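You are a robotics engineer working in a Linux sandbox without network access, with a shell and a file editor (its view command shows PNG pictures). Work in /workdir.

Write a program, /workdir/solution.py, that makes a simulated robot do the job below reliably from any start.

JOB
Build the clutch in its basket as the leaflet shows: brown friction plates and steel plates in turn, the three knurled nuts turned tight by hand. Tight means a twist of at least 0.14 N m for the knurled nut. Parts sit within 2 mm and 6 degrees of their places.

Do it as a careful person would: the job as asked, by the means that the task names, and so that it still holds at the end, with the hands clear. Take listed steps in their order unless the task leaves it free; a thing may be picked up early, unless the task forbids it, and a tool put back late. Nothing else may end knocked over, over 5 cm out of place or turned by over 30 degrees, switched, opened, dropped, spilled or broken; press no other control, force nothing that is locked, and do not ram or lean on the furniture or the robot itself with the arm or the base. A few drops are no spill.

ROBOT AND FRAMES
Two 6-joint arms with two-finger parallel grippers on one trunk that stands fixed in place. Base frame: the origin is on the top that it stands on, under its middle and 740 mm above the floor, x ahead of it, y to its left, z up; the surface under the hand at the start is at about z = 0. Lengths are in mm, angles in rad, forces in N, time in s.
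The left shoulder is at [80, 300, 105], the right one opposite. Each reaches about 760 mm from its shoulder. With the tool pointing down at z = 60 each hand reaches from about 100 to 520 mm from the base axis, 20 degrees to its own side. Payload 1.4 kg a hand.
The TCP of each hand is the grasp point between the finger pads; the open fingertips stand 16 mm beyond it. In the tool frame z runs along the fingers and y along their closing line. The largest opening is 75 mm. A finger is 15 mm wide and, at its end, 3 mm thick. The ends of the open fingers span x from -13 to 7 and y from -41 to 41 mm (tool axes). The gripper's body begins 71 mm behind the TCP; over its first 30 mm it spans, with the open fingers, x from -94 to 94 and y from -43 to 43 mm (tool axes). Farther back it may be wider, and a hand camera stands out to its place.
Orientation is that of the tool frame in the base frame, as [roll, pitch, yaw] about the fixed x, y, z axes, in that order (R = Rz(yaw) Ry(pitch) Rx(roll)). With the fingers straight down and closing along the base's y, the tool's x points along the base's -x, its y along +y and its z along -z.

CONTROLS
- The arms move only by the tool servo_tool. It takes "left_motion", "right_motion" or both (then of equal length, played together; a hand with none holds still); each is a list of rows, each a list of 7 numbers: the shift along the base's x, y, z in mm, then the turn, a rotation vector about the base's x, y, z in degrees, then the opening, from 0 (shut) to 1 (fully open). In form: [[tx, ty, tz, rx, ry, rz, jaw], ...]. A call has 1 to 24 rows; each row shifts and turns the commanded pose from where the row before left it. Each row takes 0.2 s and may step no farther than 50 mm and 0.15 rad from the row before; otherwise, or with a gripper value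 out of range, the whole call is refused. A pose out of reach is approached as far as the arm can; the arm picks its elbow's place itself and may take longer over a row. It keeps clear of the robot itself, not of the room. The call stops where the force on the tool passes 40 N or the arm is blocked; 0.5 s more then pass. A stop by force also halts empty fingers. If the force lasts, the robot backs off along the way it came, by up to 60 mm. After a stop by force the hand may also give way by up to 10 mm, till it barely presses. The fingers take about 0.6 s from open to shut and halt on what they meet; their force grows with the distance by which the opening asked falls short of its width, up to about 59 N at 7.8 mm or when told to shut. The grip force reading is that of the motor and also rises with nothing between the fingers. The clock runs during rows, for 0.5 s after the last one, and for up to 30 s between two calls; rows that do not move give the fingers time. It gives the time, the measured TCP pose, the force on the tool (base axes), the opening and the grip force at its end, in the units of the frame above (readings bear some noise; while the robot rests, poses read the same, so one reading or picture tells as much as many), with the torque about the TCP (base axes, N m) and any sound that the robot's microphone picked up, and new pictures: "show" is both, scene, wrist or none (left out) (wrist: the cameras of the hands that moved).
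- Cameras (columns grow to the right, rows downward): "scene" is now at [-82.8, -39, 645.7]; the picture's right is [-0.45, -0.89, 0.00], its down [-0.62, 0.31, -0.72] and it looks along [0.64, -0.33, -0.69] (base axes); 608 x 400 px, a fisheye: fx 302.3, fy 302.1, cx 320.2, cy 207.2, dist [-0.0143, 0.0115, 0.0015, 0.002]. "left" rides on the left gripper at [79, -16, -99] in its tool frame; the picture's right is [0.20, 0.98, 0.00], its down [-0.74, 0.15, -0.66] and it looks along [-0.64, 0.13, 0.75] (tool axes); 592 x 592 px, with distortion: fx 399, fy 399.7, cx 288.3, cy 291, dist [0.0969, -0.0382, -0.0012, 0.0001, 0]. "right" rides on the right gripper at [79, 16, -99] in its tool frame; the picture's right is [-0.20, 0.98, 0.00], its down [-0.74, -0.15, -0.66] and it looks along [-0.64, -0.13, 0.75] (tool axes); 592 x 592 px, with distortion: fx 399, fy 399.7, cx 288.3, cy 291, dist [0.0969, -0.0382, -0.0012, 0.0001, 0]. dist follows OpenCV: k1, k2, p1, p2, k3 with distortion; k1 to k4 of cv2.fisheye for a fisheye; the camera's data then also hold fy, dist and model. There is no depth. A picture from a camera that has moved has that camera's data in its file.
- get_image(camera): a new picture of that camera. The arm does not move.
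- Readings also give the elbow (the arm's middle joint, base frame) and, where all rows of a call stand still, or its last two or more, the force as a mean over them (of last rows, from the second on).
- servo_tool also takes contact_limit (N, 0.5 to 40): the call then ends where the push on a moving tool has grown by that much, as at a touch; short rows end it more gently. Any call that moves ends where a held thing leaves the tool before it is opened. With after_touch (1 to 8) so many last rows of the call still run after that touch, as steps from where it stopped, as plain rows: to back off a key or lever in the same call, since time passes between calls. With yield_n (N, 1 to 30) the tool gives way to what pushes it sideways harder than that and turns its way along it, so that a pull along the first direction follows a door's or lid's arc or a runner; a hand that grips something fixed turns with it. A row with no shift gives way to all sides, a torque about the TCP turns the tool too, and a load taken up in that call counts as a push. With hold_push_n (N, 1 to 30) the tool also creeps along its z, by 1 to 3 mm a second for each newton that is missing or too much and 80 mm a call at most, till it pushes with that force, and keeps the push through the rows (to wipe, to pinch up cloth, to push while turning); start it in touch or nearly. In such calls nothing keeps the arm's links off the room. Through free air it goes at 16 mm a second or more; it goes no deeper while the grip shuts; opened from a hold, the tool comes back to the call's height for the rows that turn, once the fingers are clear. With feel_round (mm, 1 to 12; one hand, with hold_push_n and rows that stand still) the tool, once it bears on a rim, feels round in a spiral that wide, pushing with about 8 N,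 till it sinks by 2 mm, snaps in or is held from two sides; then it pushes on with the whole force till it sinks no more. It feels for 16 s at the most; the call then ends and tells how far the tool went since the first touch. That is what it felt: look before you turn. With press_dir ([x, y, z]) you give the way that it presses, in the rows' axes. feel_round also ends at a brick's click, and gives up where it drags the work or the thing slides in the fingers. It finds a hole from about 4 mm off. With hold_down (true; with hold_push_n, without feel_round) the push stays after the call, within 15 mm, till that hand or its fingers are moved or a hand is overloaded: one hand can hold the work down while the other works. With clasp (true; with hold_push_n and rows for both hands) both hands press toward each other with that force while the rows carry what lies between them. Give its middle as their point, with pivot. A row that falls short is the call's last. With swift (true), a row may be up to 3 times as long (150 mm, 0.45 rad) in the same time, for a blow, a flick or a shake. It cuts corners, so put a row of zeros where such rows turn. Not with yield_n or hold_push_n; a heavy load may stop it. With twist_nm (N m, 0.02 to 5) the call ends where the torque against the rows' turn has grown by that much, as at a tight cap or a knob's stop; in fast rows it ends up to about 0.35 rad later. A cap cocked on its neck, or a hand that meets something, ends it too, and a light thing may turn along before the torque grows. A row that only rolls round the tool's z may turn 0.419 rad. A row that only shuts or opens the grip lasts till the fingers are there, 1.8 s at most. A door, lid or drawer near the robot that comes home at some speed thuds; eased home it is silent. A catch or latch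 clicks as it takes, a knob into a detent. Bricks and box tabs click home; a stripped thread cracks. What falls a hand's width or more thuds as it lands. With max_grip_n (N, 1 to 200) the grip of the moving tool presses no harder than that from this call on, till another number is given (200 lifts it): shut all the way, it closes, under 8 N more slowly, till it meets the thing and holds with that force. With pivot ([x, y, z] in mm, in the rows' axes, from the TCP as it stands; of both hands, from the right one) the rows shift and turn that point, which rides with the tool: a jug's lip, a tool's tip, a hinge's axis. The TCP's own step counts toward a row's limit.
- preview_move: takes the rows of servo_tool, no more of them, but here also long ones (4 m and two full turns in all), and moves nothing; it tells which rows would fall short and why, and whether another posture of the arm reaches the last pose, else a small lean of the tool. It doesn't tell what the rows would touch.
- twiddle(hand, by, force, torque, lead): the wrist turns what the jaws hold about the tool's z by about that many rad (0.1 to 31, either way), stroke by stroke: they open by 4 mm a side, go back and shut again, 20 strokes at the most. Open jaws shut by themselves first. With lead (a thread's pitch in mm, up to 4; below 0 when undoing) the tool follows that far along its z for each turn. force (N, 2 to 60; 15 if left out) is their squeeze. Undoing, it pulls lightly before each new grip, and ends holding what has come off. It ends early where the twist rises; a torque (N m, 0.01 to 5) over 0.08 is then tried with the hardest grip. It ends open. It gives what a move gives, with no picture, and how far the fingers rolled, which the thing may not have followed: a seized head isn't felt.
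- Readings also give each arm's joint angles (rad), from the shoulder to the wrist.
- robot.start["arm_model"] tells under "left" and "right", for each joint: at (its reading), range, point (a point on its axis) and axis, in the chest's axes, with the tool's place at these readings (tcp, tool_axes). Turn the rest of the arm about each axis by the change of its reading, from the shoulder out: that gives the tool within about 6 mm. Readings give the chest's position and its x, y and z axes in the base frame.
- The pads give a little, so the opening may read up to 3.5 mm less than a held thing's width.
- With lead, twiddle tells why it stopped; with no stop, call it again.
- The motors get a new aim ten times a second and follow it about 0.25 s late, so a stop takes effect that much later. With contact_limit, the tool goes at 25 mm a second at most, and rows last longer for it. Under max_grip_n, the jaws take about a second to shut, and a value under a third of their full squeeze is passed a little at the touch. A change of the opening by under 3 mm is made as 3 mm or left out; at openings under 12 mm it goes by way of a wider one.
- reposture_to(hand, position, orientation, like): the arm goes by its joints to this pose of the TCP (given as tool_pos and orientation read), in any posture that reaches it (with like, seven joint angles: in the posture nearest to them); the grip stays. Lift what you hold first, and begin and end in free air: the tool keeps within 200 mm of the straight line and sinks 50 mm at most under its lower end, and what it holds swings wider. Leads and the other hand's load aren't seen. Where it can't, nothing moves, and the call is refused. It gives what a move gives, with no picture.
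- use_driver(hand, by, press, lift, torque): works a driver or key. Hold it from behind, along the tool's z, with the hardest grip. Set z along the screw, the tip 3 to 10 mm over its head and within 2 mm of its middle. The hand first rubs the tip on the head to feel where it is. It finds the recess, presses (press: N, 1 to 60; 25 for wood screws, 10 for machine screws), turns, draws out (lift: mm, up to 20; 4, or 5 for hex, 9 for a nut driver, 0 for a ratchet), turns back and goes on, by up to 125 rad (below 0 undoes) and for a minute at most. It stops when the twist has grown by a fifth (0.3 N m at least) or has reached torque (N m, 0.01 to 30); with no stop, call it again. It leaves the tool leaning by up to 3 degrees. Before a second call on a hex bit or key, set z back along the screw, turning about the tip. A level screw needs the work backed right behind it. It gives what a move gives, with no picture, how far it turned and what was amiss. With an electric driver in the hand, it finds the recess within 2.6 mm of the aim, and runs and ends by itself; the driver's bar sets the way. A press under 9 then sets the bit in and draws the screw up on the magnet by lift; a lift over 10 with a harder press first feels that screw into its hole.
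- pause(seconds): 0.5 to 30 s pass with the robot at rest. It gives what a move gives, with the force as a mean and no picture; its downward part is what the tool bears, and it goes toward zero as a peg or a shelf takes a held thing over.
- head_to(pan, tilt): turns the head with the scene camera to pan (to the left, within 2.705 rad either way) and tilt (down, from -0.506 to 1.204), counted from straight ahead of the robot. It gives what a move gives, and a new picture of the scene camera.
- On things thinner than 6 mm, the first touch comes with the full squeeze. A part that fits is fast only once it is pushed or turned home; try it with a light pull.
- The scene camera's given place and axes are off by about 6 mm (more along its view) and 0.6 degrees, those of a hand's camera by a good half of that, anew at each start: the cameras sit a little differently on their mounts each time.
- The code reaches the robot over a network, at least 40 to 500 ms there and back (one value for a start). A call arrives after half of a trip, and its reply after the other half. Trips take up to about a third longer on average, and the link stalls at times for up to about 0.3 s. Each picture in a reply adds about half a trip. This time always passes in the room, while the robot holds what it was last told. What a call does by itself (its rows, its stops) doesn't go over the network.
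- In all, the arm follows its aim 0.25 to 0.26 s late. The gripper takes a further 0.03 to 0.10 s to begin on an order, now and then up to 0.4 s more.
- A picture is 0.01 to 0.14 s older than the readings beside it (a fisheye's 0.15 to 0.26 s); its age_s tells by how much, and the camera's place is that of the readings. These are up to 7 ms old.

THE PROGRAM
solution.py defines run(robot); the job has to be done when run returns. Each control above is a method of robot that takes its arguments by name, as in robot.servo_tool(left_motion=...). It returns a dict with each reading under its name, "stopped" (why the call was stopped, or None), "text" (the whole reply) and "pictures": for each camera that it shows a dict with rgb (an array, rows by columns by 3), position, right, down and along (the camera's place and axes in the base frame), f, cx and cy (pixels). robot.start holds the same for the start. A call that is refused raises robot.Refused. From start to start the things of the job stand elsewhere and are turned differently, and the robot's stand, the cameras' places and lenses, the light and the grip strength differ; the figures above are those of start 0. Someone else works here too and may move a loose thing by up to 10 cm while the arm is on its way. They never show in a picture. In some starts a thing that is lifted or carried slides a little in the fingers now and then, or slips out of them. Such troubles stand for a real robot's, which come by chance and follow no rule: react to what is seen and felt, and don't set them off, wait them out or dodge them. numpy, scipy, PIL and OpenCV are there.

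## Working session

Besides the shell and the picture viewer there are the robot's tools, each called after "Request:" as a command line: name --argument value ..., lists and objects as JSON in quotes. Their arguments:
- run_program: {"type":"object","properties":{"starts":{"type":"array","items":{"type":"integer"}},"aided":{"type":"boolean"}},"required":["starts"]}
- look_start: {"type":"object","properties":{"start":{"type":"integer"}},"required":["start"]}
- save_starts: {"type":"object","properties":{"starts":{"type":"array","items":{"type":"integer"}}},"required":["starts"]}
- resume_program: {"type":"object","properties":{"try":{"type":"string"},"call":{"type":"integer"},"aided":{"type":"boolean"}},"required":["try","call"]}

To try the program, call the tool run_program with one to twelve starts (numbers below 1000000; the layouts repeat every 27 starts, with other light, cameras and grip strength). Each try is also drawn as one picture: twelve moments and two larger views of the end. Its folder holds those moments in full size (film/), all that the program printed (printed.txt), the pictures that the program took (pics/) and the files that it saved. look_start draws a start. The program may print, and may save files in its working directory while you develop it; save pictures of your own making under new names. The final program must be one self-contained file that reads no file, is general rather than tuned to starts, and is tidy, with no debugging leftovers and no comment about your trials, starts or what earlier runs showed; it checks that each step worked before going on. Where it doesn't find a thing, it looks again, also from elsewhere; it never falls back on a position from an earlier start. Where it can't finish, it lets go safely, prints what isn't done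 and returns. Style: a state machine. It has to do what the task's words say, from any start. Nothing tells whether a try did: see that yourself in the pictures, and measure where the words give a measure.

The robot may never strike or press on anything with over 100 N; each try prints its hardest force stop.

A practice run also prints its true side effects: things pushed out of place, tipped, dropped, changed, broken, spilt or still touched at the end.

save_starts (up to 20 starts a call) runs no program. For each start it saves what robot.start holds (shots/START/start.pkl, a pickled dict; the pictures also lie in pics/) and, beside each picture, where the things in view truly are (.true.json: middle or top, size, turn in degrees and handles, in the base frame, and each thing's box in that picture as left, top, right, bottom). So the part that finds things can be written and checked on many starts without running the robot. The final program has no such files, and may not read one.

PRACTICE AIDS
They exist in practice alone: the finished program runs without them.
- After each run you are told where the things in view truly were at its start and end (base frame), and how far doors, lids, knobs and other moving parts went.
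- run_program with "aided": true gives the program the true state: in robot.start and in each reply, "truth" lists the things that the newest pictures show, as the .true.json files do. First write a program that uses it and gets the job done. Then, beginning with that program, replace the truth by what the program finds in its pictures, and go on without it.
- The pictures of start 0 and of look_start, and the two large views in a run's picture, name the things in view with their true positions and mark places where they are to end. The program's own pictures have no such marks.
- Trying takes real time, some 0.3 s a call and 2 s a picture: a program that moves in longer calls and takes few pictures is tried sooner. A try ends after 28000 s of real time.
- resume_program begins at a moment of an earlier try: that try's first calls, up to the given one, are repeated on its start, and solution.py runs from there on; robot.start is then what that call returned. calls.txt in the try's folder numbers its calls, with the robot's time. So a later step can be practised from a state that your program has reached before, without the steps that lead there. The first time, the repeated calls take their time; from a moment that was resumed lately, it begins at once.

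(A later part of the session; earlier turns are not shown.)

```bash
cd /workdir && cat src/f_find.py src/g_world.py
```

```text
# ---------------------------------------------------------------- finding things

RING = Shape(3).circle(51, 0)
AXES = [rz(radians(a)) @ ry(radians(t)) for t, step in ((25, 60), (48, 36), (70, 30), (90, 24), (115, 36))
        for a in range(0, 360, step)]


def on_bench(P, margin=0):
    return np.all((P[..., :2] > BENCH[0] + margin) & (P[..., :2] < BENCH[1] - margin), axis=-1)


def plan_grid(low, high, step, z):
    X, Y = np.meshgrid(np.arange(low[0], high[0], step), np.arange(low[1], high[1], step))
    return np.dstack([X, Y, 0 * X + z])


def tints(view, table_points=None):
    """Redness, blueness and brightness of each pixel as logarithms, counted from those of the table."""
    if 'tints' not in view.cache:
        g = np.log(cv2.GaussianBlur(view.rgb.astype(np.float32), (0, 0), 0.7 if view.fisheye else 1.2) + 6)
        tint = np.dstack([g[..., 0] - g[..., 1], g[..., 2] - g[..., 1], g[..., 1]])
        if table_points is None:
            table_points = view.ground(pixel_grid(view, 10), 0)
            table_points = table_points[on_bench(table_points)]
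            table_points = table_points[view.shows(table_points)]
        values = sample(tint, view.project(table_points)) if len(table_points) else tint[::8, ::8].reshape(-1, 3)
        values = values[(values[:, 2] > 3.9) & (np.abs(values[:, :2]).max(1) < 0.45)]
        table = [-0.1, -0.05, 4.8]
        if len(values) > 30:
            greenness = -values[:, 0] - values[:, 1]
            greenest = values[(greenness > np.percentile(greenness, 50)) & (values[:, 0] < np.percentile(values[:, 0], 60))]
            table = np.median(greenest if len(greenest) else values, 0)
        view.cache['tints'] = tint - np.float32(table)
    return view.cache['tints']


def coloured(tint, colour):
    red, blue, bright = np.moveaxis(tint, -1, 0)
    if colour == 'red':
        return (red > 0.45) & (red + 2 * blue > 0.35)
    if colour == 'yellow':
        return (blue < -0.38) & (red < -0.8 * blue - 0.12) & (red > 0.02)
    if colour == 'brown':
        return (red > 0.33) & (red > -0.9 * blue) & (red + 2 * blue < 0.35)
    if colour == 'cream':
        return (red > 0.07) & (red < 0.33) & (blue < -0.03) & (blue > -0.45) & (bright > 0.15)
    if colour == 'blue':
        return (blue > 0.25) & (red < -0.2)
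    if colour == 'table':
        return (np.abs(red + blue) < 0.13) & (np.abs(red) < 0.11) & (np.abs(bright) < 0.7)
    metal = (red + blue > 0.09) & (blue > -0.04) & (red > 0.02) & (red < 0.3) & (blue < 0.35)
    return metal | (bright < -1.25) if colour == 'metal' else metal & (bright < 0.25)


def find_fixture(view):
    """The fixture's pose in the base frame, from a picture of the scene camera."""
    step, half = 6, 70
    grid = plan_grid((-400, -950), (1050, 950), step, 10)
    uv = view.project(grid)
    ahead = plan_grid((80, -400), (500, 400), 10, 0).reshape(-1, 3)
    tint = sample(tints(view, ahead[view.framed(view.project(ahead))]), uv)
    picture = np.float32(np.dstack([coloured(tint, 'cream'), coloured(tint, 'blue')]) & view.framed(uv)[..., None])
    guesses = []
    for yaw in radians(np.arange(0, 360, 5)):
        P = plan_grid([-half * step] * 2, [half * step + 1] * 2, step, 0) @ rz(yaw)
        x, y = P[..., 0], np.abs(P[..., 1])
        rack = np.maximum(np.abs(x - 135) - 22, np.abs(y - 240) - 150)
        stand = np.min([norm(P[..., :2] - at, axis=-1) for at in STANDS], axis=0)
        cream = 1.0 * ((rack < 0) | (stand < 24)) - 0.8 * (((rack > 5) & (rack < 30)) | ((stand > 30) & (stand < 42)))
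        square = np.maximum(np.abs(x), y)
        blue = 3.0 * (square < 70) - 1.5 * ((square > 80) & (square < 110))
        _, score, _, (i, j) = cv2.minMaxLoc(cv2.matchTemplate(picture, np.float32(np.dstack([cream, blue])), cv2.TM_CCORR))
        guesses.append((score, pose(rz(yaw), grid[j + half, i + half] * [1, 1, 0])))
    fits = [view.fit(KIT, T, spread(15, 6, 0.7, 4), sigmas=(5, 4, 3, 2, 1.5, 1, 0.7))
            for _, T in sorted(guesses, key=lambda g: -g[0])[:2]]
    return max(fits, key=lambda f: f.score)


def find_leaflet(view):
    guesses = [pose(None, (222, y, 0)) for y in range(-120, 141, 12)]
    fits = [view.fit(LEAFLET, T, spread(15, 1, 0.5, 3), sigmas=(4, 2, 1)) for T in guesses]

    def contrast(fit):
        """Paper inside the outline, something darker outside."""
        heights = np.linspace(0.1, 0.9, 9)
        sides = [np.c_[134 * heights, 0 * heights + y, 265 * heights] for y in (-204, 204, -219, 219)]
        bright = [sample(tints(view), view.project(apply(fit.T, P)))[:, 2] for P in sides]
        return np.clip(np.r_[bright[0] - bright[2], bright[1] - bright[3]], -0.3, 0.3).mean()

    return max(fits, key=lambda f: f.score + 2 * contrast(f))


def agreement(view, shape, T, but=None):
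    """How well the picture's edges run along the shape's."""
    P, D = view.edges(shape, T, but)
    if len(P) < 8:
        return 0.0
    uv, n = view.trace(apply(T, P), D @ T[:3, :3].T)
    return (sample(view.grain(), uv) * np.c_[n[:, 0] ** 2 - n[:, 1] ** 2, 2 * n[:, 0] * n[:, 1]]).sum(1).mean()


def share(view, colour, P, but=None):
    """The share of the points P, as far as they show, that have a colour."""
    P = P[view.shows(P, but)]
    return coloured(sample(tints(view), view.project(P)), colour).mean() if len(P) else 0.0


def hoop(T, radius):
    a = np.linspace(0, 2 * pi, 61)[1:]
    return apply(T, np.c_[radius * cos(a), radius * sin(a), 0 * a])


def pixel_grid(view, step):
    return plan_grid((step / 2, step / 2), view.rgb.shape[1::-1], step, 0)[..., :2].reshape(-1, 2)


def ring_places(view, z):
    """Where circles of a plate's size show at about the height z."""
    step = 2.0
    corners = view.ground(pixel_grid(view, 24), z)
    corners = corners[on_bench(corners) & (norm(corners - view.eye, axis=1) < SIGHT)]
    if len(corners) < 4:
        return []
    grid = plan_grid(corners.min(0) - 50, corners.max(0) + 50, step, z)
    uv = view.project(grid)
    flat = sample(cv2.GaussianBlur(view.soft, (0, 0), 1.2), uv)
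    gx, gy = cv2.Sobel(flat, -1, 1, 0) / 8, cv2.Sobel(flat, -1, 0, 1) / 8
    xx, yy, xy = (gx * gx).sum(2), (gy * gy).sum(2), (gx * gy).sum(2)
    m = np.sqrt(xx + yy) + 1e-6
    weight = np.float32(view.framed(uv)) / ((m + 6) * m)
    X, Y = np.meshgrid(*[np.arange(-58, 59, step)] * 2)
    r = np.hypot(X, Y) + 1e-6
    band = np.exp(-0.5 * ((r - 51) / 1.6) ** 2)
    kernels = np.float32([X * X - Y * Y, 2 * X * Y] / r ** 2 * band / band.sum())
    match = sum(cv2.filter2D(image * weight, -1, kernel, borderType=cv2.BORDER_CONSTANT)
                for image, kernel in zip((xx - yy, 2 * xy), kernels))
    brown = np.float32(coloured(sample(tints(view), uv), 'brown') & view.framed(uv))
    lining = np.float32(np.abs(r - 44.7) < 5.5)
    match += 0.5 * cv2.filter2D(brown, -1, (lining - 0.5 * (r < 58) * (1 - lining)) / lining.sum(), borderType=cv2.BORDER_CONSTANT)
    peaks = (match == cv2.dilate(match, np.ones((13, 13)))) & (match > 0.1)
    return list(grid[peaks][np.argsort(-match[peaks])][:10])


def rating(view, kind, fit, but=None):
    """The fit with its score cut down where the picture lacks the part's colour."""
    if fit.count < (80 if kind in PLATES else 30):
        return Fit(fit.T)
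    if kind in PLATES:
        if abs(unit(view.eye - fit.T[:3, 3]) @ fit.T[:3, 2]) < 0.25:
            return Fit(fit.T)
        face = hoop(lifted(fit.T, -4 if kind is PRESSURE else kind.half), 45)
        brown = share(view, 'brown', face, but)
        colour = brown / 0.4 if kind is FRICTION else 1.3 - 2 * brown - 1.5 * share(view, 'table', face, but)
    else:
        skin = apply(fit.T, kind.shape.skin(2) * [0.85, 0.85, 0.9])
        colour = share(view, kind.colour, skin, but) / (0.75 if kind.colour in ('red', 'yellow') else 0.5)
    return Fit(fit.T, fit.score * np.clip(colour, 0, 1), fit.count, fit.info)


def plate_at(view, p, but=None):
    """The plate whose rim shows near the point p: its kind and its fit."""
    leans = [np.eye(3)] + [rot(rz(a) @ [0.2, 0, 0]) for a in np.arange(4) * pi / 2]
    rims = []
    for R in leans:
        rims.append(view.fit(RING, pose(R, p), spread(6, 8, 8, 1), sigmas=(5, 3, 2, 1), but=but))
        if rims[0].score > 0.6 or rims[0].count < 25:
            break
    rim = max(rims, key=lambda f: f.score)
    if rim.score < 0.3 or rim.count < 25:
        return None, Fit(rim.T)
    if share(view, 'brown', hoop(rim.T, 45), but) > 0.25:
        kinds = [FRICTION]
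    else:
        kinds = [PRESSURE, STEEL] if share(view, 'metal', hoop(rim.T, 30), but) > 0.6 else [STEEL, PRESSURE]
    found = []
    for kind in kinds:
        middle = pose(None, (0, 0, 4 if kind is PRESSURE else -kind.half))
        levels = [rim.T, pose(None, rim.T[:3, 3])] + ([rim.T @ pose(None, (0, 0, 6))] if kind is PRESSURE else [])
        turns = np.arange(0, kind.fold, 6 if kind is PRESSURE else 4)
        poses = sorted((T @ middle @ pose(rz(radians(a))) for T in levels for a in turns),
                       key=lambda T: -agreement(view, kind.shape, T, but))
        found += [(kind, rating(view, kind, view.fit(kind.shape, T, spread(5, 8, 6, 5), but=but), but)) for T in poses[:2]]
        if found[-1][1].score > 0.55:
            break
    return max(found, key=lambda f: f[1].score)


def blobs(view, colour):
    """Patches of a colour, of about a small part's size, that no known thing accounts for: middle pixel and mask."""
    mask = coloured(tints(view), colour)
    v, u = np.nonzero(mask[::2, ::2])
    if not len(u):
        return []
    ground = view.ground(2 * np.c_[u, v], 2)
    free = on_bench(ground, 25) & (norm(ground - view.eye, axis=1) < SIGHT)
    plain = colour in ('grey', 'metal')
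    dark = tints(view)[2 * v, 2 * u, 2] < -0.7
    for owner, shape, T in view.solids:
        # A small part may lie on the fixture or on a plate; there only a clear colour tells it from them.
        bears = owner is KIT or (isinstance(owner, Part) and owner.kind in PLATES)
        if not bears or (plain and shape not in (STAND, RACK)):
            test = free & ~dark if shape in (FRICTION.shape, STEEL.shape) else free
            free[np.flatnonzero(test)[view.behind(shape, T, ground[test], 2.0)]] = False
    keep = np.zeros(mask[::2, ::2].shape, np.uint8)
    keep[v[free], u[free]] = 1
    mask = np.uint8(mask) & np.kron(keep, np.ones((2, 2), np.uint8))[:mask.shape[0], :mask.shape[1]]
    mask = cv2.morphologyEx(cv2.morphologyEx(mask, cv2.MORPH_CLOSE, np.ones((3, 3))), cv2.MORPH_OPEN, np.ones((5, 5)))
    count, labels, stats, middles = cv2.connectedComponentsWithStats(mask)
    found = []
    for k in range(1, count):
        area = stats[k, cv2.CC_STAT_AREA] / view.scale(view.ground(middles[k], 10)) ** 2
        if (110 if plain else 70) < area < 1500 and view.framed(middles[k], 12):
            found.append((middles[k], labels == k))
    return found


def silhouette(view, kind, T):
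    image = np.zeros(view.rgb.shape[:2], np.uint8)
    outline = cv2.convexHull(np.float32(view.project(apply(T, kind.shape.skin(2)))))
    return cv2.fillConvexPoly(image, np.int32(16 * outline), 1, shift=4) > 0


def resting(kind, R, level):
    """The height of the middle of a part that lies on a level with the turn R."""
    return level - (kind.shape.skin(2) @ R[2]).min()


def seal_contrast(view, T):
    """How much darker than its races the bearing's seal shows."""
    face = T @ pose(None, (0, 0, 5 * np.sign(apply(inv(T), view.eye)[2])))
    outer, seal, inner = (np.median(sample(tints(view), view.project(hoop(face, r)))[:, 2]) for r in (11.8, 9, 6.1))
    return min(outer, inner) - seal


def small_part_at(view, kinds, pixel, mask, levels):
    """The small part that a patch shows: its kind and its fit. levels lists for each kind what it could stand on."""
    def guess(kind, R, level):
        return pose(R, view.ground(pixel, resting(kind, R, level)))

    def rated(kind, fit):
        fit = rating(view, kind, fit)
        fit.score *= min(1.0, 0.35 + (silhouette(view, kind, fit.T) & mask).sum() / mask.sum() / 1.3)
        if kind is BEARING:
            fit.score *= np.clip(seal_contrast(view, fit.T) / 0.35, 0, 1)
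        return kind, fit

    reach = int(9 * view.scale(view.ground(pixel, 10))) + 2
    found = [rated(kind, view.search(kind.shape, [guess(kind, R, level)], spread(5, 0.7, 1.5, 1), reach, level=True))
             for kind in kinds for level in levels[kind] for R in ([np.eye(3)] if kind.either_way else [np.eye(3), rx(pi)])]
    best = max(found, key=lambda f: f[1].score)
    if best[1].score < 0.56:
        for kind in kinds:
            turns = [R for R in AXES if R[2, 2] > -0.1 or not kind.either_way]
            slid = [view.slide(kind.shape, guess(kind, R, levels[kind][0]), reach, level=True) for R in turns]
            for fit in sorted(slid, key=lambda f: -f.score)[:5]:
                kind, fit = rated(kind, view.fit(kind.shape, fit.T, spread(5, 2, 15, 15), sigmas=(4, 3, 2.5, 1.5, 1, 0.7)))
                if fit.score - 0.03 > best[1].score:
                    best = kind, fit
    return best


# ---------------------------------------------------------------- what is known of the bench

CELLS = plan_grid(BENCH[0] + 10, BENCH[1], 20, 4).reshape(-1, 3)
PALM = Shape().block(BODY)
FOUND = 0.42                    # the score at which a part's model counts as fitting


def lies_on(a, b):
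    """Whether part a would be moved if part b were lifted."""
    if a is b or norm((a.p - b.p)[:2]) > a.kind.radius + b.kind.radius + 25:
        return False
    A, B = (apply(part.T, part.kind.shape.skin(2)) for part in (a, b))
    over, under = (P[cKDTree(Q[:, :2]).query(P[:, :2], distance_upper_bound=2.5)[0] < 9] for P, Q in ((A, B), (B, A)))
    if not len(over):
        return False
    if a.kind in SMALL and b.kind in PLATES and tilt(a.T) > 12:
        return over[:, 2].max() > under[:, 2].min()
    if b.kind in SMALL and a.kind in PLATES and tilt(b.T) > 12:
        return under[:, 2].max() <= over[:, 2].min()
    return over[:, 2].mean() > under[:, 2].mean()


class World:
    """The arms, the fixture and the parts, as the pictures have shown them."""

    def __init__(self, robot):
        self.robot = robot
        self.right, self.left = self.arms = Arm(robot, 'right'), Arm(robot, 'left')
        self.parts, self.furniture = [], []
        self.load = self.held = None            # the part in the hand, and its pose in the tool frame
        self.seen = np.zeros(len(CELLS), bool)

    def loose(self, kind=None):
        return [p for p in self.parts if not p.built and p is not self.load and kind in (None, p.kind)]

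    def solids(self, arm, but=None):
        """All that an arm has to keep clear of."""
        columns = [(ARM_COLUMN, pose(None, other.base() * [1, 1, 0])) for other in self.arms if other is not arm]
        parts = [(p.kind.shape, p.T) for p in self.parts if p is not but and p is not self.load]
        return FIXTURE + self.furniture + columns + parts

    def floor(self, but=None):
        """Points on all that lies or stands on the table."""
        solids = self.solids(None, but)
        return np.vstack([apply(T, shape.skin(4 if shape.size()[1] < 170 else 15)) for shape, T in solids])

    def likely(self, rounds):
        """The cells worth searching: first those round the fixture, later all."""
        x, y = np.abs(CELLS[:, :2] - (50, 0)).T
        near = ((x < 260) & (y < 520)) | (rounds > 1)
        taken = np.abs(CELLS[:, :2]).max(1) < 66
        for shape, T in self.furniture + [(ARM_COLUMN, pose(None, arm.base() * [1, 1, 0])) for arm in self.arms]:
            if shape is not ARM_PLATE:
                taken |= shape.hides(apply(inv(T), 1e4 * UP), apply(inv(T), CELLS), 5)
        return near & ~taken

    def spots(self, arm, part, R, cost=0.0):
        """Bare places within easy reach of the right arm, where an arm could put a part down with the turn R."""
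        kind, floor = part.kind, self.floor(part)
        places = [(*cell[:2], resting(kind, R, 0)) for cell in CELLS[self.seen & on_bench(CELLS, 80)]]
        spare = cKDTree(floor[:, :2]).query(np.reshape(places, (-1, 3))[:, :2])[0] - kind.radius - 6 * (kind is FRICTION)
        for at in STANDS if kind in PLATES else []:
            gaps = [norm(p.p[:2] - at) - p.kind.radius for p in self.parts if p is not part]
            places, spare = places + [(*at, 12 + kind.half)], np.r_[spare, min(gaps + [999]) - kind.radius]
        places = np.reshape(places, (-1, 3))
        own, right = (norm((places - a.base())[:, :2], axis=1) for a in (arm, self.right))
        costs = ((right - 320) / 70) ** 2 + (np.maximum(own - 400, 0) / 60) ** 2 + norm(places - part.p, axis=1) / 150
        costs += np.maximum(45 - spare, 0) / 8 + np.where(spare < (8 if kind in PLATES else 18), np.inf, 0)
        goals = []
        while len(goals) < 3 and len(costs) and costs.min() < np.inf:
            best = costs.argmin()
            goals.append(Goal(pose(R, places[best]), cost=cost + costs[best]))
            costs[norm(places - places[best], axis=1) < 70] = np.inf
        return goals

    # -- the scene camera

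    def find_bench(self):
        """Finds the fixture and the leaflet, turning the head where the first picture doesn't show them."""
        picture = self.robot.start['pictures']['scene']
        for pan in (-0.4, 0.1, -0.8, None):
            view = View(picture)
            fit = find_fixture(view)
            if fit.score > 0.36 and fit.count > 500:
                break
            if pan is None:
                raise Trouble('the basket is not to be seen')
            picture = self.robot.head_to(pan=pan, tilt=0.9)['pictures']['scene']
        view.T = inv(fit.T) @ view.T
        stand = inv(pose(swing(fit.T[:3, 2], UP) @ fit.T[:3, :3], fit.T[:3, 3] * [1, 1, 0]))
        self.furniture = [(WALL, pose()), (BINS, pose()), (POLE, stand), (LEAFLET, find_leaflet(view).T)]
        for arm in self.arms:
            arm.stand = stand
            self.furniture.append((ARM_PLATE, stand @ pose(None, arm.foot * [1, 1, 0])))

    # -- the hands' cameras

    def find_mount(self, arm, picture):
        """Finds where the camera sits on the hand from where its picture shows the fingers."""
        view = View(picture)
        fit = view.search(finger_shape(arm.width), [arm.reading], spread(7, 7, 0.35, 0.35), 30)
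        arm.mount = inv(fit.T if fit.score > 0.4 else arm.reading) @ view.T
        return fit.score > 0.4

    def stage(self, view, arm):
        """Gives a hand's picture its camera's true pose and the solids that stand in it."""
        tool = arm.tool()
        if self.load:
            self.load.T = tool @ self.held
        view.T = tool @ arm.mount
        view.solids = [(arm, finger_shape(arm.width), tool), (arm, PALM, tool)]
        view.solids += [(KIT, shape, T) for shape, T in FIXTURE] + [(p, p.kind.shape, p.T) for p in self.parts]
        view.solids += [(self, shape, T) for shape, T in self.furniture]
        view.solids += [(self, ARM_FOOT if a is arm else ARM_COLUMN, pose(None, a.base() * [1, 1, 0])) for a in self.arms]

    def fixture_in(self, view, arm, cov):
        """Fits the fixture to a hand's picture, searching as widely as the arm's errors call for."""
        if not arm.calibrated:
            draws = np.random.default_rng(0).multivariate_normal(np.zeros(6), cov, 16)
            slid = sorted((view.slide(BASKET, nudge(pose(), d), 90, KIT) for d in draws), key=lambda f: -f.score)
            fits = [view.fit(KIT, f.T, cov, pose(), (6, 4, 4, 2.5, 1.5, 1, 0.7), KIT) for f in slid[:4]]
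            return max(fits, key=lambda f: f.score)
        middle = view.ground(view.centre * [1, 0.7], 20)
        A = np.c_[np.eye(3), np.cross(np.eye(3), middle).T]
        doubt = np.sqrt(np.trace(A @ cov @ A.T)) * view.scale(middle)
        fit = view.fit(KIT, pose(), cov, but=KIT)
        if fit.count and fit.score < 0.45:
            wider = view.fit(KIT, view.slide(KIT, pose(), int(3 * doubt) + 3, KIT).T, cov, pose(), but=KIT)
            fit = max(fit, wider, key=lambda f: f.score)
        return fit

    def look(self, arm):
        """Takes a picture with a hand's camera, and corrects the arm's errors by the fixture in it."""
        view = View(arm.play([], 0, show='wrist')['pictures'][arm.hand])
        for again in (True, False):
            self.stage(view, arm)
            J, cov, before = arm.sensitivity(), arm.cov, arm.tool()
            fit = self.fixture_in(view, arm, J @ cov @ J.T)
            if fit.score < 0.36 or fit.count < (100 if arm.calibrated else 500):
                return view
            arm.learn(J, fit)
            arm.calibrated = True
            if not again or norm(gap(before, arm.tool())[:3]) < 4:
                break
            arm.cov = cov
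        self.stage(view, arm)
        return view

    def revisit(self, view, part):
        """Fits a known part anew, and forgets it if it is plainly not there."""
        kind, scale = part.kind, view.scale(part.p)
        shown = view.shows(apply(part.T, kind.shape.skin(4)), part).mean()
        if shown < 0.4 or scale < view.focal[0] / SIGHT:
            return
        cov = spread(3, 0.7, 2, 3) if tilt(part.T) % 176 < 4 else spread(3, 2, 4, 4)
        fit = rating(view, kind, view.fit(kind.shape, part.T, cov, but=part), part)
        if fit.score < FOUND + 0.1:
            wider = rating(view, kind, view.search(kind.shape, [part.T], cov, int(7 * scale), part, True), part)
            fit = max(fit, wider, key=lambda f: f.score)
        closer = scale * shown > 1.25 * part.sure
        if fit.score > FOUND + (0.08 if closer and shown > 0.7 else 0):
            if scale * shown > 0.75 * part.sure:
                part.T, part.sure = fit.T, scale * shown
            part.view = view.given
        elif shown > 0.7 and (scale * shown > 0.6 * part.sure or fit.score < 0.15):
            self.parts.remove(part)
        view.solids = [s for s in view.solids if s[0] is not part] + [(part, kind.shape, part.T)] * (part in self.parts)

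    def levels(self, view, kind, pixel, floor):
        """The heights that a small part could stand on where a pixel shows it."""
        for x, y, z in POCKETS.get(kind, ()):
            if norm(np.cross((x, y, z + kind.half) - view.eye, view.rays(pixel))) < 5:
                return [z]
        found = []
        for level in np.arange(0.0, 100, 2):
            below = floor[np.abs(floor[:, :2] - view.ground(pixel, level + kind.half)[:2]).max(1) < 5, 2]
            top = below.max() if len(below) else 0.0
            if (abs(top - level) <= 1 or level == 0) and all(abs(min(top, level + 1) - z) > 1.5 for z in found):
                found.append(top if level else 0.0)
        return sorted(found)[:4]

    def discover(self, view):
        """Adds the parts that a picture shows and that are not known yet."""
        def add(kind, fit):
            if fit.score < FOUND:
                return
            p, skin = fit.T[:3, 3], apply(fit.T, kind.shape.skin(4))
            shown = view.shows(skin).mean()
            twin = any((part.kind in SMALL) == (kind in SMALL) and norm(part.p - p) < 11 for part in self.parts)
            if shown > 0.35 and not twin and skin[:, 2].min() > -4 and (kind in SMALL or skin[:, 2].min() < 20):
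                self.parts.append(Part(kind, fit.T, view.scale(p) * shown, view.given))
                view.solids.append((self.parts[-1], kind.shape, fit.T))

        def wanted(kind):
            return sum(p.built for p in self.parts if p.kind is kind) < kind.count

        for p in ring_places(view, 14) if any(map(wanted, PLATES)) else []:
            known = any(part.kind in PLATES and norm((part.p - p)[:2]) < 25 for part in self.parts)
            if not known and norm(p[:2]) > 60 and view.shows(hoop(pose(None, p), 45)).mean() > 0.33:
                add(*plate_at(view, p))
        floor = self.floor()
        for colour, kinds in (('red', [SPRING]), ('yellow', [NUT]), ('metal', [BEARING, PIN, RETAINER])):
            kinds = list(filter(wanted, kinds))
            for pixel, mask in blobs(view, colour) if kinds else []:
                near = floor[norm(np.cross(floor - view.eye, view.rays(pixel)), axis=1) < 25]
                add(*small_part_at(view, kinds, pixel, mask, {kind: self.levels(view, kind, pixel, near) for kind in kinds}))

    def perceive(self, arm):
        """Looks, and brings what is known of the loose parts up to date."""
        view = self.look(arm)
        for part in sorted(self.loose(), key=lambda p: -p.p[2]):
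            self.revisit(view, part)
        self.discover(view)
        near = norm(CELLS - view.eye, axis=1) < SIGHT - 50
        near[near] = view.framed(view.project(CELLS[near]), 25)
        view.solids = [s for s in view.solids if s[1] not in (STAND, RACK, FRICTION.shape, STEEL.shape)]
        self.seen[near] |= view.shows(CELLS[near])
        return view

    def weigh(self, view, arm):
        """Finds how the part lies in the fingers; tells whether it is there."""
        part, tool = self.load, arm.tool()
        frame = np.kron(np.eye(2), tool[:3, :3])
        sizes = [2, 1.2, 2, 3, 5, 3] if part.kind in PLATES else [2, 0.5, 2, 2, 6, 2]
        cov = frame @ np.diag(np.r_[sizes[:3], radians(sizes[3:])] ** 2) @ frame.T
        fit = rating(view, part.kind, view.fit(part.kind.shape, part.T, cov, sigmas=(6, 4, 2.5, 1.5, 1, 0.7), but=part), part)
        if fit.score < 0.55:
            pad = pose(None, (0, 0, 12))
            guesses = [tool @ pad @ pose(ry(radians(a))) @ inv(pad) @ self.held for a in (0, -8, 8, -17, 17, -28, 28, -42, 42)]
            wider = rating(view, part.kind, view.search(part.kind.shape, guesses, cov, 28, but=part), part)
            fit = max(fit, wider, key=lambda f: f.score)
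        if fit.score > 0.33:
            part.T, self.held = fit.T, inv(tool) @ fit.T
        return fit.score > 0.33

    def seated(self, view, part):
        """Fits a part that has been let go over its place."""
        kind = part.kind
        guesses = [lifted(part.T, h) for h in (0, -3, 3, 7, 12, 18)]
        fits = [rating(view, kind, view.fit(kind.shape, T, spread(1.5, 2, 2, 3), but=part), part) for T in guesses]
        return max(fits, key=lambda f: f.score)
```

```bash
cd /workdir && cat src/h_job.py
```

```text
# ---------------------------------------------------------------- the job

@dataclass
class Step:
    """One part's place in the clutch. The heights are those of the part's underside."""
    kind: Kind
    at: np.ndarray
    floor: float                # where it rests in the end
    rim: float                  # where it first meets something
    release: tuple              # the lowest and the highest at which it may be let go

    def pose(self, height):
        return pose(None, (*self.at[:2], height + self.kind.half))

    def goal(self):
        low, high = self.release
        return Goal(self.pose(low), self.rim - low, STUD_TOP + 12 - low, high - low, seat=True)


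def leaflet_steps():
    middle, steps, z = np.zeros(2), [], STACK_FLOOR
    for kind in [FRICTION, STEEL] * 3 + [FRICTION]:
        steps.append(Step(kind, middle, z, 62, (59, 65)))
        z += 2 * kind.half
    z = HUB_TOP
    steps.append(Step(PRESSURE, middle, z, STUD_TOP, (z, z + 12)))
    steps.append(Step(BEARING, middle, z + 14, z + 20, (z + 14, z + 18.5)))
    steps.append(Step(PIN, middle, z + 15.05, z + 24, (z + 15.05, z + 20)))
    steps += [Step(SPRING, post, z + 6, STUD_TOP, (z + 6, z + 20)) for post in POSTS]
    steps += [Step(RETAINER, post, z + 34, STUD_TOP, (z + 34, z + 39)) for post in POSTS]
    steps += [Step(NUT, post, 90.5, STUD_TOP, (99.5, 99.5)) for post in POSTS]
    return steps


PARKED = np.array([-1.7, 0.05, 1.5, 1.45, pi / 2, 0.0])
DETOUR = 30.0                   # what it costs to put a part down and take it anew


class Job:
    """The state machine. Each state does its part and returns the next state."""

    def __init__(self, robot):
        self.robot, self.world = robot, World(robot)
        self.todo = leaflet_steps()
        self.arm = self.world.right
        self.part = self.plan = None
        self.outlooks, self.rounds, self.troubles = {}, 0, 0

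    def run(self):
        state = self.prepare
        while state:
            try:
                state = state()
            except (Trouble, self.robot.Refused) as trouble:
                print('Trouble:', trouble)
                self.troubles += 1
                state = self.recover if self.troubles < 12 else None if state == self.finish else self.finish
        left = [step.kind for step in self.todo]
        if left:
            print('Not done:', ', '.join('%d x %s' % (left.count(kind), kind.name) for kind in dict.fromkeys(left)))

    # -- moves that the states share

    def travel(self, arm, q):
        world = self.world
        load = (world.load.kind, world.held) if world.load else None
        arm.follow(Space(world.solids(arm)).route(arm, q, load))
        if arm.cut_short:
            raise Trouble('the %s arm did not get through: %s' % (arm.hand, arm.cut_short))

    def rise(self, arm, height):
        """Lifts the hand straight out of its work."""
        q = arm.angles(arm.aim)
        arm.follow([raised(arm, q, h) for h in np.linspace(0, height, 4)[1:]], step=14)

    def engage(self, arm):
        """Parks the other arm, and lets this one learn its errors on the basket if it hasn't yet."""
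        for other in self.world.arms:
            if other is not arm and norm(other.q - PARKED) > 0.3:
                self.travel(other, PARKED)
        self.arm = arm
        if arm.calibrated:
            return
        for distance, rolls in ((330, (0, 40, -40)), (250, (70, 45)), (250, (-70, -45)), (380, (20, -20))):
            if (distance < 350 or not arm.calibrated) and self.turn_to(arm, 40 * UP, distance, rolls):
                self.world.look(arm)
        if not arm.calibrated:
            raise Trouble('the %s hand does not see the basket' % arm.hand)

    def turn_to(self, arm, p, distance, rolls=(0, 45, -45, 90, -90)):
        """Brings a hand's camera to where it sees p; tells whether there is such a place."""
        space, arm.jaw = Space(self.world.solids(arm)), OPEN
        for q in viewpoints(arm, p, distance, rolls):
            if space.room(arm, q, OPEN, OPEN) > (15 if arm.calibrated else 35) and space.clear(arm, q, p):
                self.travel(arm, q)
                return True
        return False

    def scan(self, arm, least=3):
        """Looks at the largest stretch of bench that has not been seen; tells whether there was one."""
        world, arm.jaw = self.world, OPEN
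        wanted = ~world.seen & world.likely(self.rounds)
        if arm not in self.outlooks:
            self.outlooks[arm] = outlooks(arm, Space(world.solids(arm)), CELLS[wanted], self.rounds)
        choices = self.outlooks[arm]
        gains = [covered(arm, q, CELLS[wanted]).sum() for q in choices]
        if not choices or max(gains) < least:
            return False
        best = np.argmax([gain / (1 + 0.3 * norm(q - arm.q)) for gain, q in zip(gains, choices)])
        self.engage(arm)
        self.travel(arm, choices.pop(best))
        world.perceive(arm)
        return True

    def sight(self):
        """Looks at the part in the hand and at what lies under it."""
        view = self.world.look(self.arm)
        if not self.holding() or not self.world.weigh(view, self.arm):
            raise Trouble('the %s is not in the fingers as it should be' % self.part.kind.name)
        return view

    def holding(self):
        return -5 < self.arm.width - self.plan.grip.width < 4

    # -- planning

    def goals(self, arm, part):
        """Where a part may go next."""
        world, step = self.world, self.todo[0]
        due = part.kind is step.kind and not any(p is not part and in_clutch(p) for p in world.loose())
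        goals = [step.goal()] if due and (arm is world.right or part.kind is not NUT) else []
        goals += world.spots(arm, part, np.eye(3), DETOUR * (1 + part.moves) * due)
        if tilt(part.T) > 100 and not part.kind.either_way and part.kind in SMALL:
            goals += world.spots(arm, part, ry(pi / 2), 3 * DETOUR)
        return goals

    def plan_for(self, part):
        world, best = self.world, None
        for arm in world.arms:
            extra = 0 if arm is self.arm else 4
            bound = (best.cost if best else np.inf) - extra - 6 * (arm is world.left)
            if bound > 0 and norm((part.p - arm.base())[:2]) < 760:
                plan = make_plan(arm, part, self.goals(arm, part), world.solids(arm, part), bound)
                if plan:
                    plan.cost += extra + 6 * (arm is world.left)
                    best = plan
        return best

    def topmost(self, part):
        """The part that has to be moved first in order to get at this one."""
        passed = [part]
        while True:
            above = [p for p in self.world.loose() if p not in passed and lies_on(p, passed[-1])]
            if not above:
                return passed[-1]
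            passed.append(max(above, key=lambda p: p.p[2]))

    # -- states

    def prepare(self):
        world = self.world
        world.find_bench()
        for arm in world.arms:
            if not world.find_mount(arm, self.robot.start['pictures'][arm.hand]):
                self.travel(arm, folded(0))
                world.find_mount(arm, arm.play([], 0, show='wrist')['pictures'][arm.hand])
        self.engage(world.right)
        return self.survey

    def survey(self):
        return self.survey if self.scan(self.world.right, 30) else self.choose

    def search(self):
        """Looks on for a part that is missing; in the end all over again, from other sides and farther out."""
        world = self.world
        if not any(self.scan(arm) for arm in sorted(world.arms, key=lambda arm: arm is not self.arm)):
            self.rounds, self.outlooks, world.seen[:] = self.rounds + 1, {}, False
            if self.rounds > 5:
                print('No', self.todo[0].kind.name, 'is to be found')
                return self.finish
        return self.choose

    def choose(self):
        world = self.world
        if not self.todo:
            return self.finish
        parts = [p for p in world.loose() if in_clutch(p)] or world.loose(self.todo[0].kind)
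        if not parts:
            return self.search

        def effort(part):
            reach = norm((part.p - world.right.base())[:2])
            return 200 * part.tries + 400 * (self.topmost(part) is not part) + abs(reach - 330) + 3 * tilt(part.T) % 540

        self.part = self.topmost(min(parts, key=effort))
        return self.inspect

    def inspect(self):
        """Looks at the part from above, till the way to take it is settled."""
        world, part = self.world, self.part
        self.plan = self.plan_for(part) if part.sure > 1 else None
        for _ in range(5):
            if self.plan:
                arm, grip, hover = self.plan.arm, self.plan.grip, None
                self.engage(arm)
                arm.jaw, q = grip.loose, arm.solve(self.plan.take @ inv(grip.held), -0.05)
                self.travel(arm, raised(arm, q, HOVER))
            else:
                arm = min(world.arms, key=lambda a: norm((part.p - a.base())[:2]) - 250 * (a is world.right))
                self.engage(arm)
                rolls = np.roll((0, 60, -60, 30, -30, 90, -90), -part.tries)[:3]
                if not any(self.turn_to(arm, part.p, distance, rolls) for distance in (180, 230, 300)):
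                    part.tries += 1
                    raise Trouble('the %s cannot be looked at' % part.kind.name)
            view, had_plan = world.perceive(arm), self.plan
            if part not in world.parts:
                world.seen[norm(CELLS - part.p, axis=1) < 150] = False
                self.outlooks = {}
                return self.choose
            if self.topmost(part) is not part:
                return self.choose
            if had_plan and part.view is view.given and renew(self.plan, part, world.solids(arm, part)):
                return self.grasp
            self.plan = self.plan_for(part) if part.view is view.given or not had_plan else None
            if not self.plan and not had_plan:
                return self.make_room
        part.tries += 1
        raise Trouble('the %s does not show well enough' % part.kind.name)

    def make_room(self):
        """Moves a neighbour aside where the fingers can't get at a part."""
        part = self.part
        part.tries += 1
        gaps = {p: norm((p.p - part.p)[:2]) - p.kind.radius - part.kind.radius for p in self.world.loose() if p is not part}
        for other in sorted((p for p in gaps if gaps[p] < 60 and p.moves < 2), key=gaps.get):
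            if self.plan_for(self.topmost(other)):
                self.part = self.topmost(other)
                return self.inspect
        raise Trouble('there is no way to take the %s' % part.kind.name)

    def grasp(self):
        world, arm, part, grip = self.world, self.arm, self.part, self.plan.grip
        tool = self.plan.take @ inv(grip.held)
        q = arm.solve(tool, -0.05)
        part.barred.append(tool)
        part.tries += 1
        arm.follow([raised(arm, q, h) for h in (28, 12, 4, -1.5)], step=13)
        if not arm.cut_short:
            arm.settle(tool, 2, 1.3, 2)
        if arm.cut_short or norm(gap(tool, arm.tool())[:3]) > 3.5:
            raise Trouble('the fingers did not get round the %s' % part.kind.name)
        arm.grip(grip.squeeze)
        if not self.holding():
            arm.grip(grip.loose)
            raise Trouble('the fingers missed the %s' % part.kind.name)
        world.load, world.held = part, grip.held.copy()
        world.held[::2, 3] = (inv(arm.tool()) @ self.plan.take)[::2, 3]
        self.rise(arm, max(HOVER, STUD_TOP + 15 - part.p[2] + part.kind.half) if in_clutch(part) else HOVER)
        self.sight()
        part.barred, part.tries = [], part.tries - 1
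        return self.carry

    def carry(self):
        """Brings the part over the best place for it, as it lies in the fingers."""
        world, arm, part, plan = self.world, self.arm, self.part, self.plan
        plan.grip = Grip(world.held, plan.grip.width, plan.grip.loose)
        options = []
        for goal in self.goals(arm, part):
            cost = goal.cost + slant_cost(part.kind, plan.grip, goal) + 100 * (goal.seat and part.tries > 1)
            if cost < min([option[0] for option in options] + [np.inf]):
                more, put = best_put(arm, part.kind, plan.grip, goal, Space(world.solids(arm), goal.T[:3, 3]))
                options.append((cost + more, goal, put))
        cost, plan.goal, plan.put = min(options + [(np.inf, None, None)], key=lambda option: option[0])
        if cost == np.inf:
            raise Trouble('there is no place for the %s' % part.kind.name)
        height = plan.goal.hover - (plan.put - plan.goal.T)[2, 3]
        self.travel(arm, raised(arm, arm.solve(plan.put @ inv(world.held)), height))
        return self.insert if plan.goal.seat else self.put_down

    def put_down(self):
        world, arm, part, put = self.world, self.arm, self.part, self.plan.put
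        self.sight()
        q = arm.solve(put @ inv(world.held), -0.05)
        if q is None:
            return self.carry
        arm.follow([raised(arm, q, h) for h in (28, 12, 4, -3)], step=10)
        self.let_go(HOVER)
        part.T, part.sure, part.moves, part.tries = put, 1.1, part.moves + 1, 0
        world.perceive(arm)
        return self.choose

    def let_go(self, height):
        self.arm.grip(self.plan.grip.loose)
        self.world.load = None
        self.rise(self.arm, height)

    def insert(self):
        """Lines the part up by sight just over its place, and lowers it till it is in."""
        world, arm, part, plan, step = self.world, self.arm, self.part, self.plan, self.todo[0]
        rim = plan.goal.entry - (plan.put - plan.goal.T)[2, 3]

        def tool(height):
            return lifted(plan.put, height) @ inv(world.held)

        self.sight()
        if norm(gap(plan.grip.held, world.held) / [4, 4, 4, 0.12, 0.12, 0.12]) > 1:
            return self.carry
        for _ in range(5):
            above = max(rim, 0) + 3
            arm.glide(tool(above + 5), tool(above))
            self.sight()
            arm.glide(tool(above - 1), tool(above - 3), tool(-3), step=5)
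            self.sight()
            if part.p[2] - plan.put[2, 3] < 1.5 + 2 * (part.kind in PLATES):
                break
            self.rise(arm, above + 10 - (part.p[2] - plan.put[2, 3]))
        else:
            part.tries += 2
            raise Trouble('the %s does not go into its place' % part.kind.name)
        if part.kind is NUT:
            return self.tighten
        self.let_go(STUD_TOP + 12 - step.release[0] - (part.kind.half if part.kind in SMALL else 0))
        return self.check

    def tighten(self):
        arm = self.arm
        self.world.load = None
        for _ in range(8):
            reply = arm.read(self.robot.twiddle(hand=arm.hand, by=20, force=15, torque=0.2, lead=1.0))
            arm.aim = arm.reading
            if reply['stopped']:
                break
        arm.jaw = self.plan.grip.loose
        self.let_go(30)
        return self.check

    def check(self):
        """Sees whether the part sits in its place; if not, it counts as loose again."""
        world, part, step = self.world, self.part, self.todo[0]
        seat = step.pose(step.floor)
        part.T = seat @ pose(self.plan.put[:3, :3])
        view = world.look(self.arm)
        fit = world.seated(view, part)
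        part.T, part.sure, part.view = fit.T, view.scale(part.p), view.given
        part.built, self.troubles = True, 0
        self.todo.pop(0)
        return self.choose

    def recover(self):
        """Gets the hand clear. A part that is still in it goes on its way; one that has left it is looked for."""
        world, arm = self.world, self.arm
        if not world.furniture or arm.mount is None:
            return self.prepare
        part = world.load
        if arm.tool()[2, 3] < STUD_TOP + 40:
            self.rise(arm, STUD_TOP + 25 - arm.tool()[2, 3] if norm(arm.tool()[:2, 3]) < 70 else HOVER)
        if part and self.holding():
            world.weigh(world.look(arm), arm)
            return self.carry
        if part:
            world.load = None
            world.parts.remove(part)
            world.seen[norm((CELLS - arm.tool()[:3, 3])[:, :2], axis=1) < 250] = False
            self.outlooks = {}
            return self.survey
        return self.choose

    def finish(self):
        """Puts down what is still held, and takes the hand away."""
        world, arm = self.world, self.arm
        if world.load:
            for goal in world.spots(arm, world.load, np.eye(3)):
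                q = arm.solve(pose(arm.tool()[:3, :3], goal.T[:3, 3] + arm.tool()[:3, 3] - world.load.p))
                if q is not None:
                    self.travel(arm, raised(arm, q, HOVER))
                    arm.follow([q], step=10)
                    break
            self.let_go(HOVER)
        if world.furniture:
            self.travel(arm, folded(arm.q[0]))


def in_clutch(part):
    return norm(part.p[:2]) < 62 and part.p[2] > 25


def run(robot):
    Job(robot).run()
```

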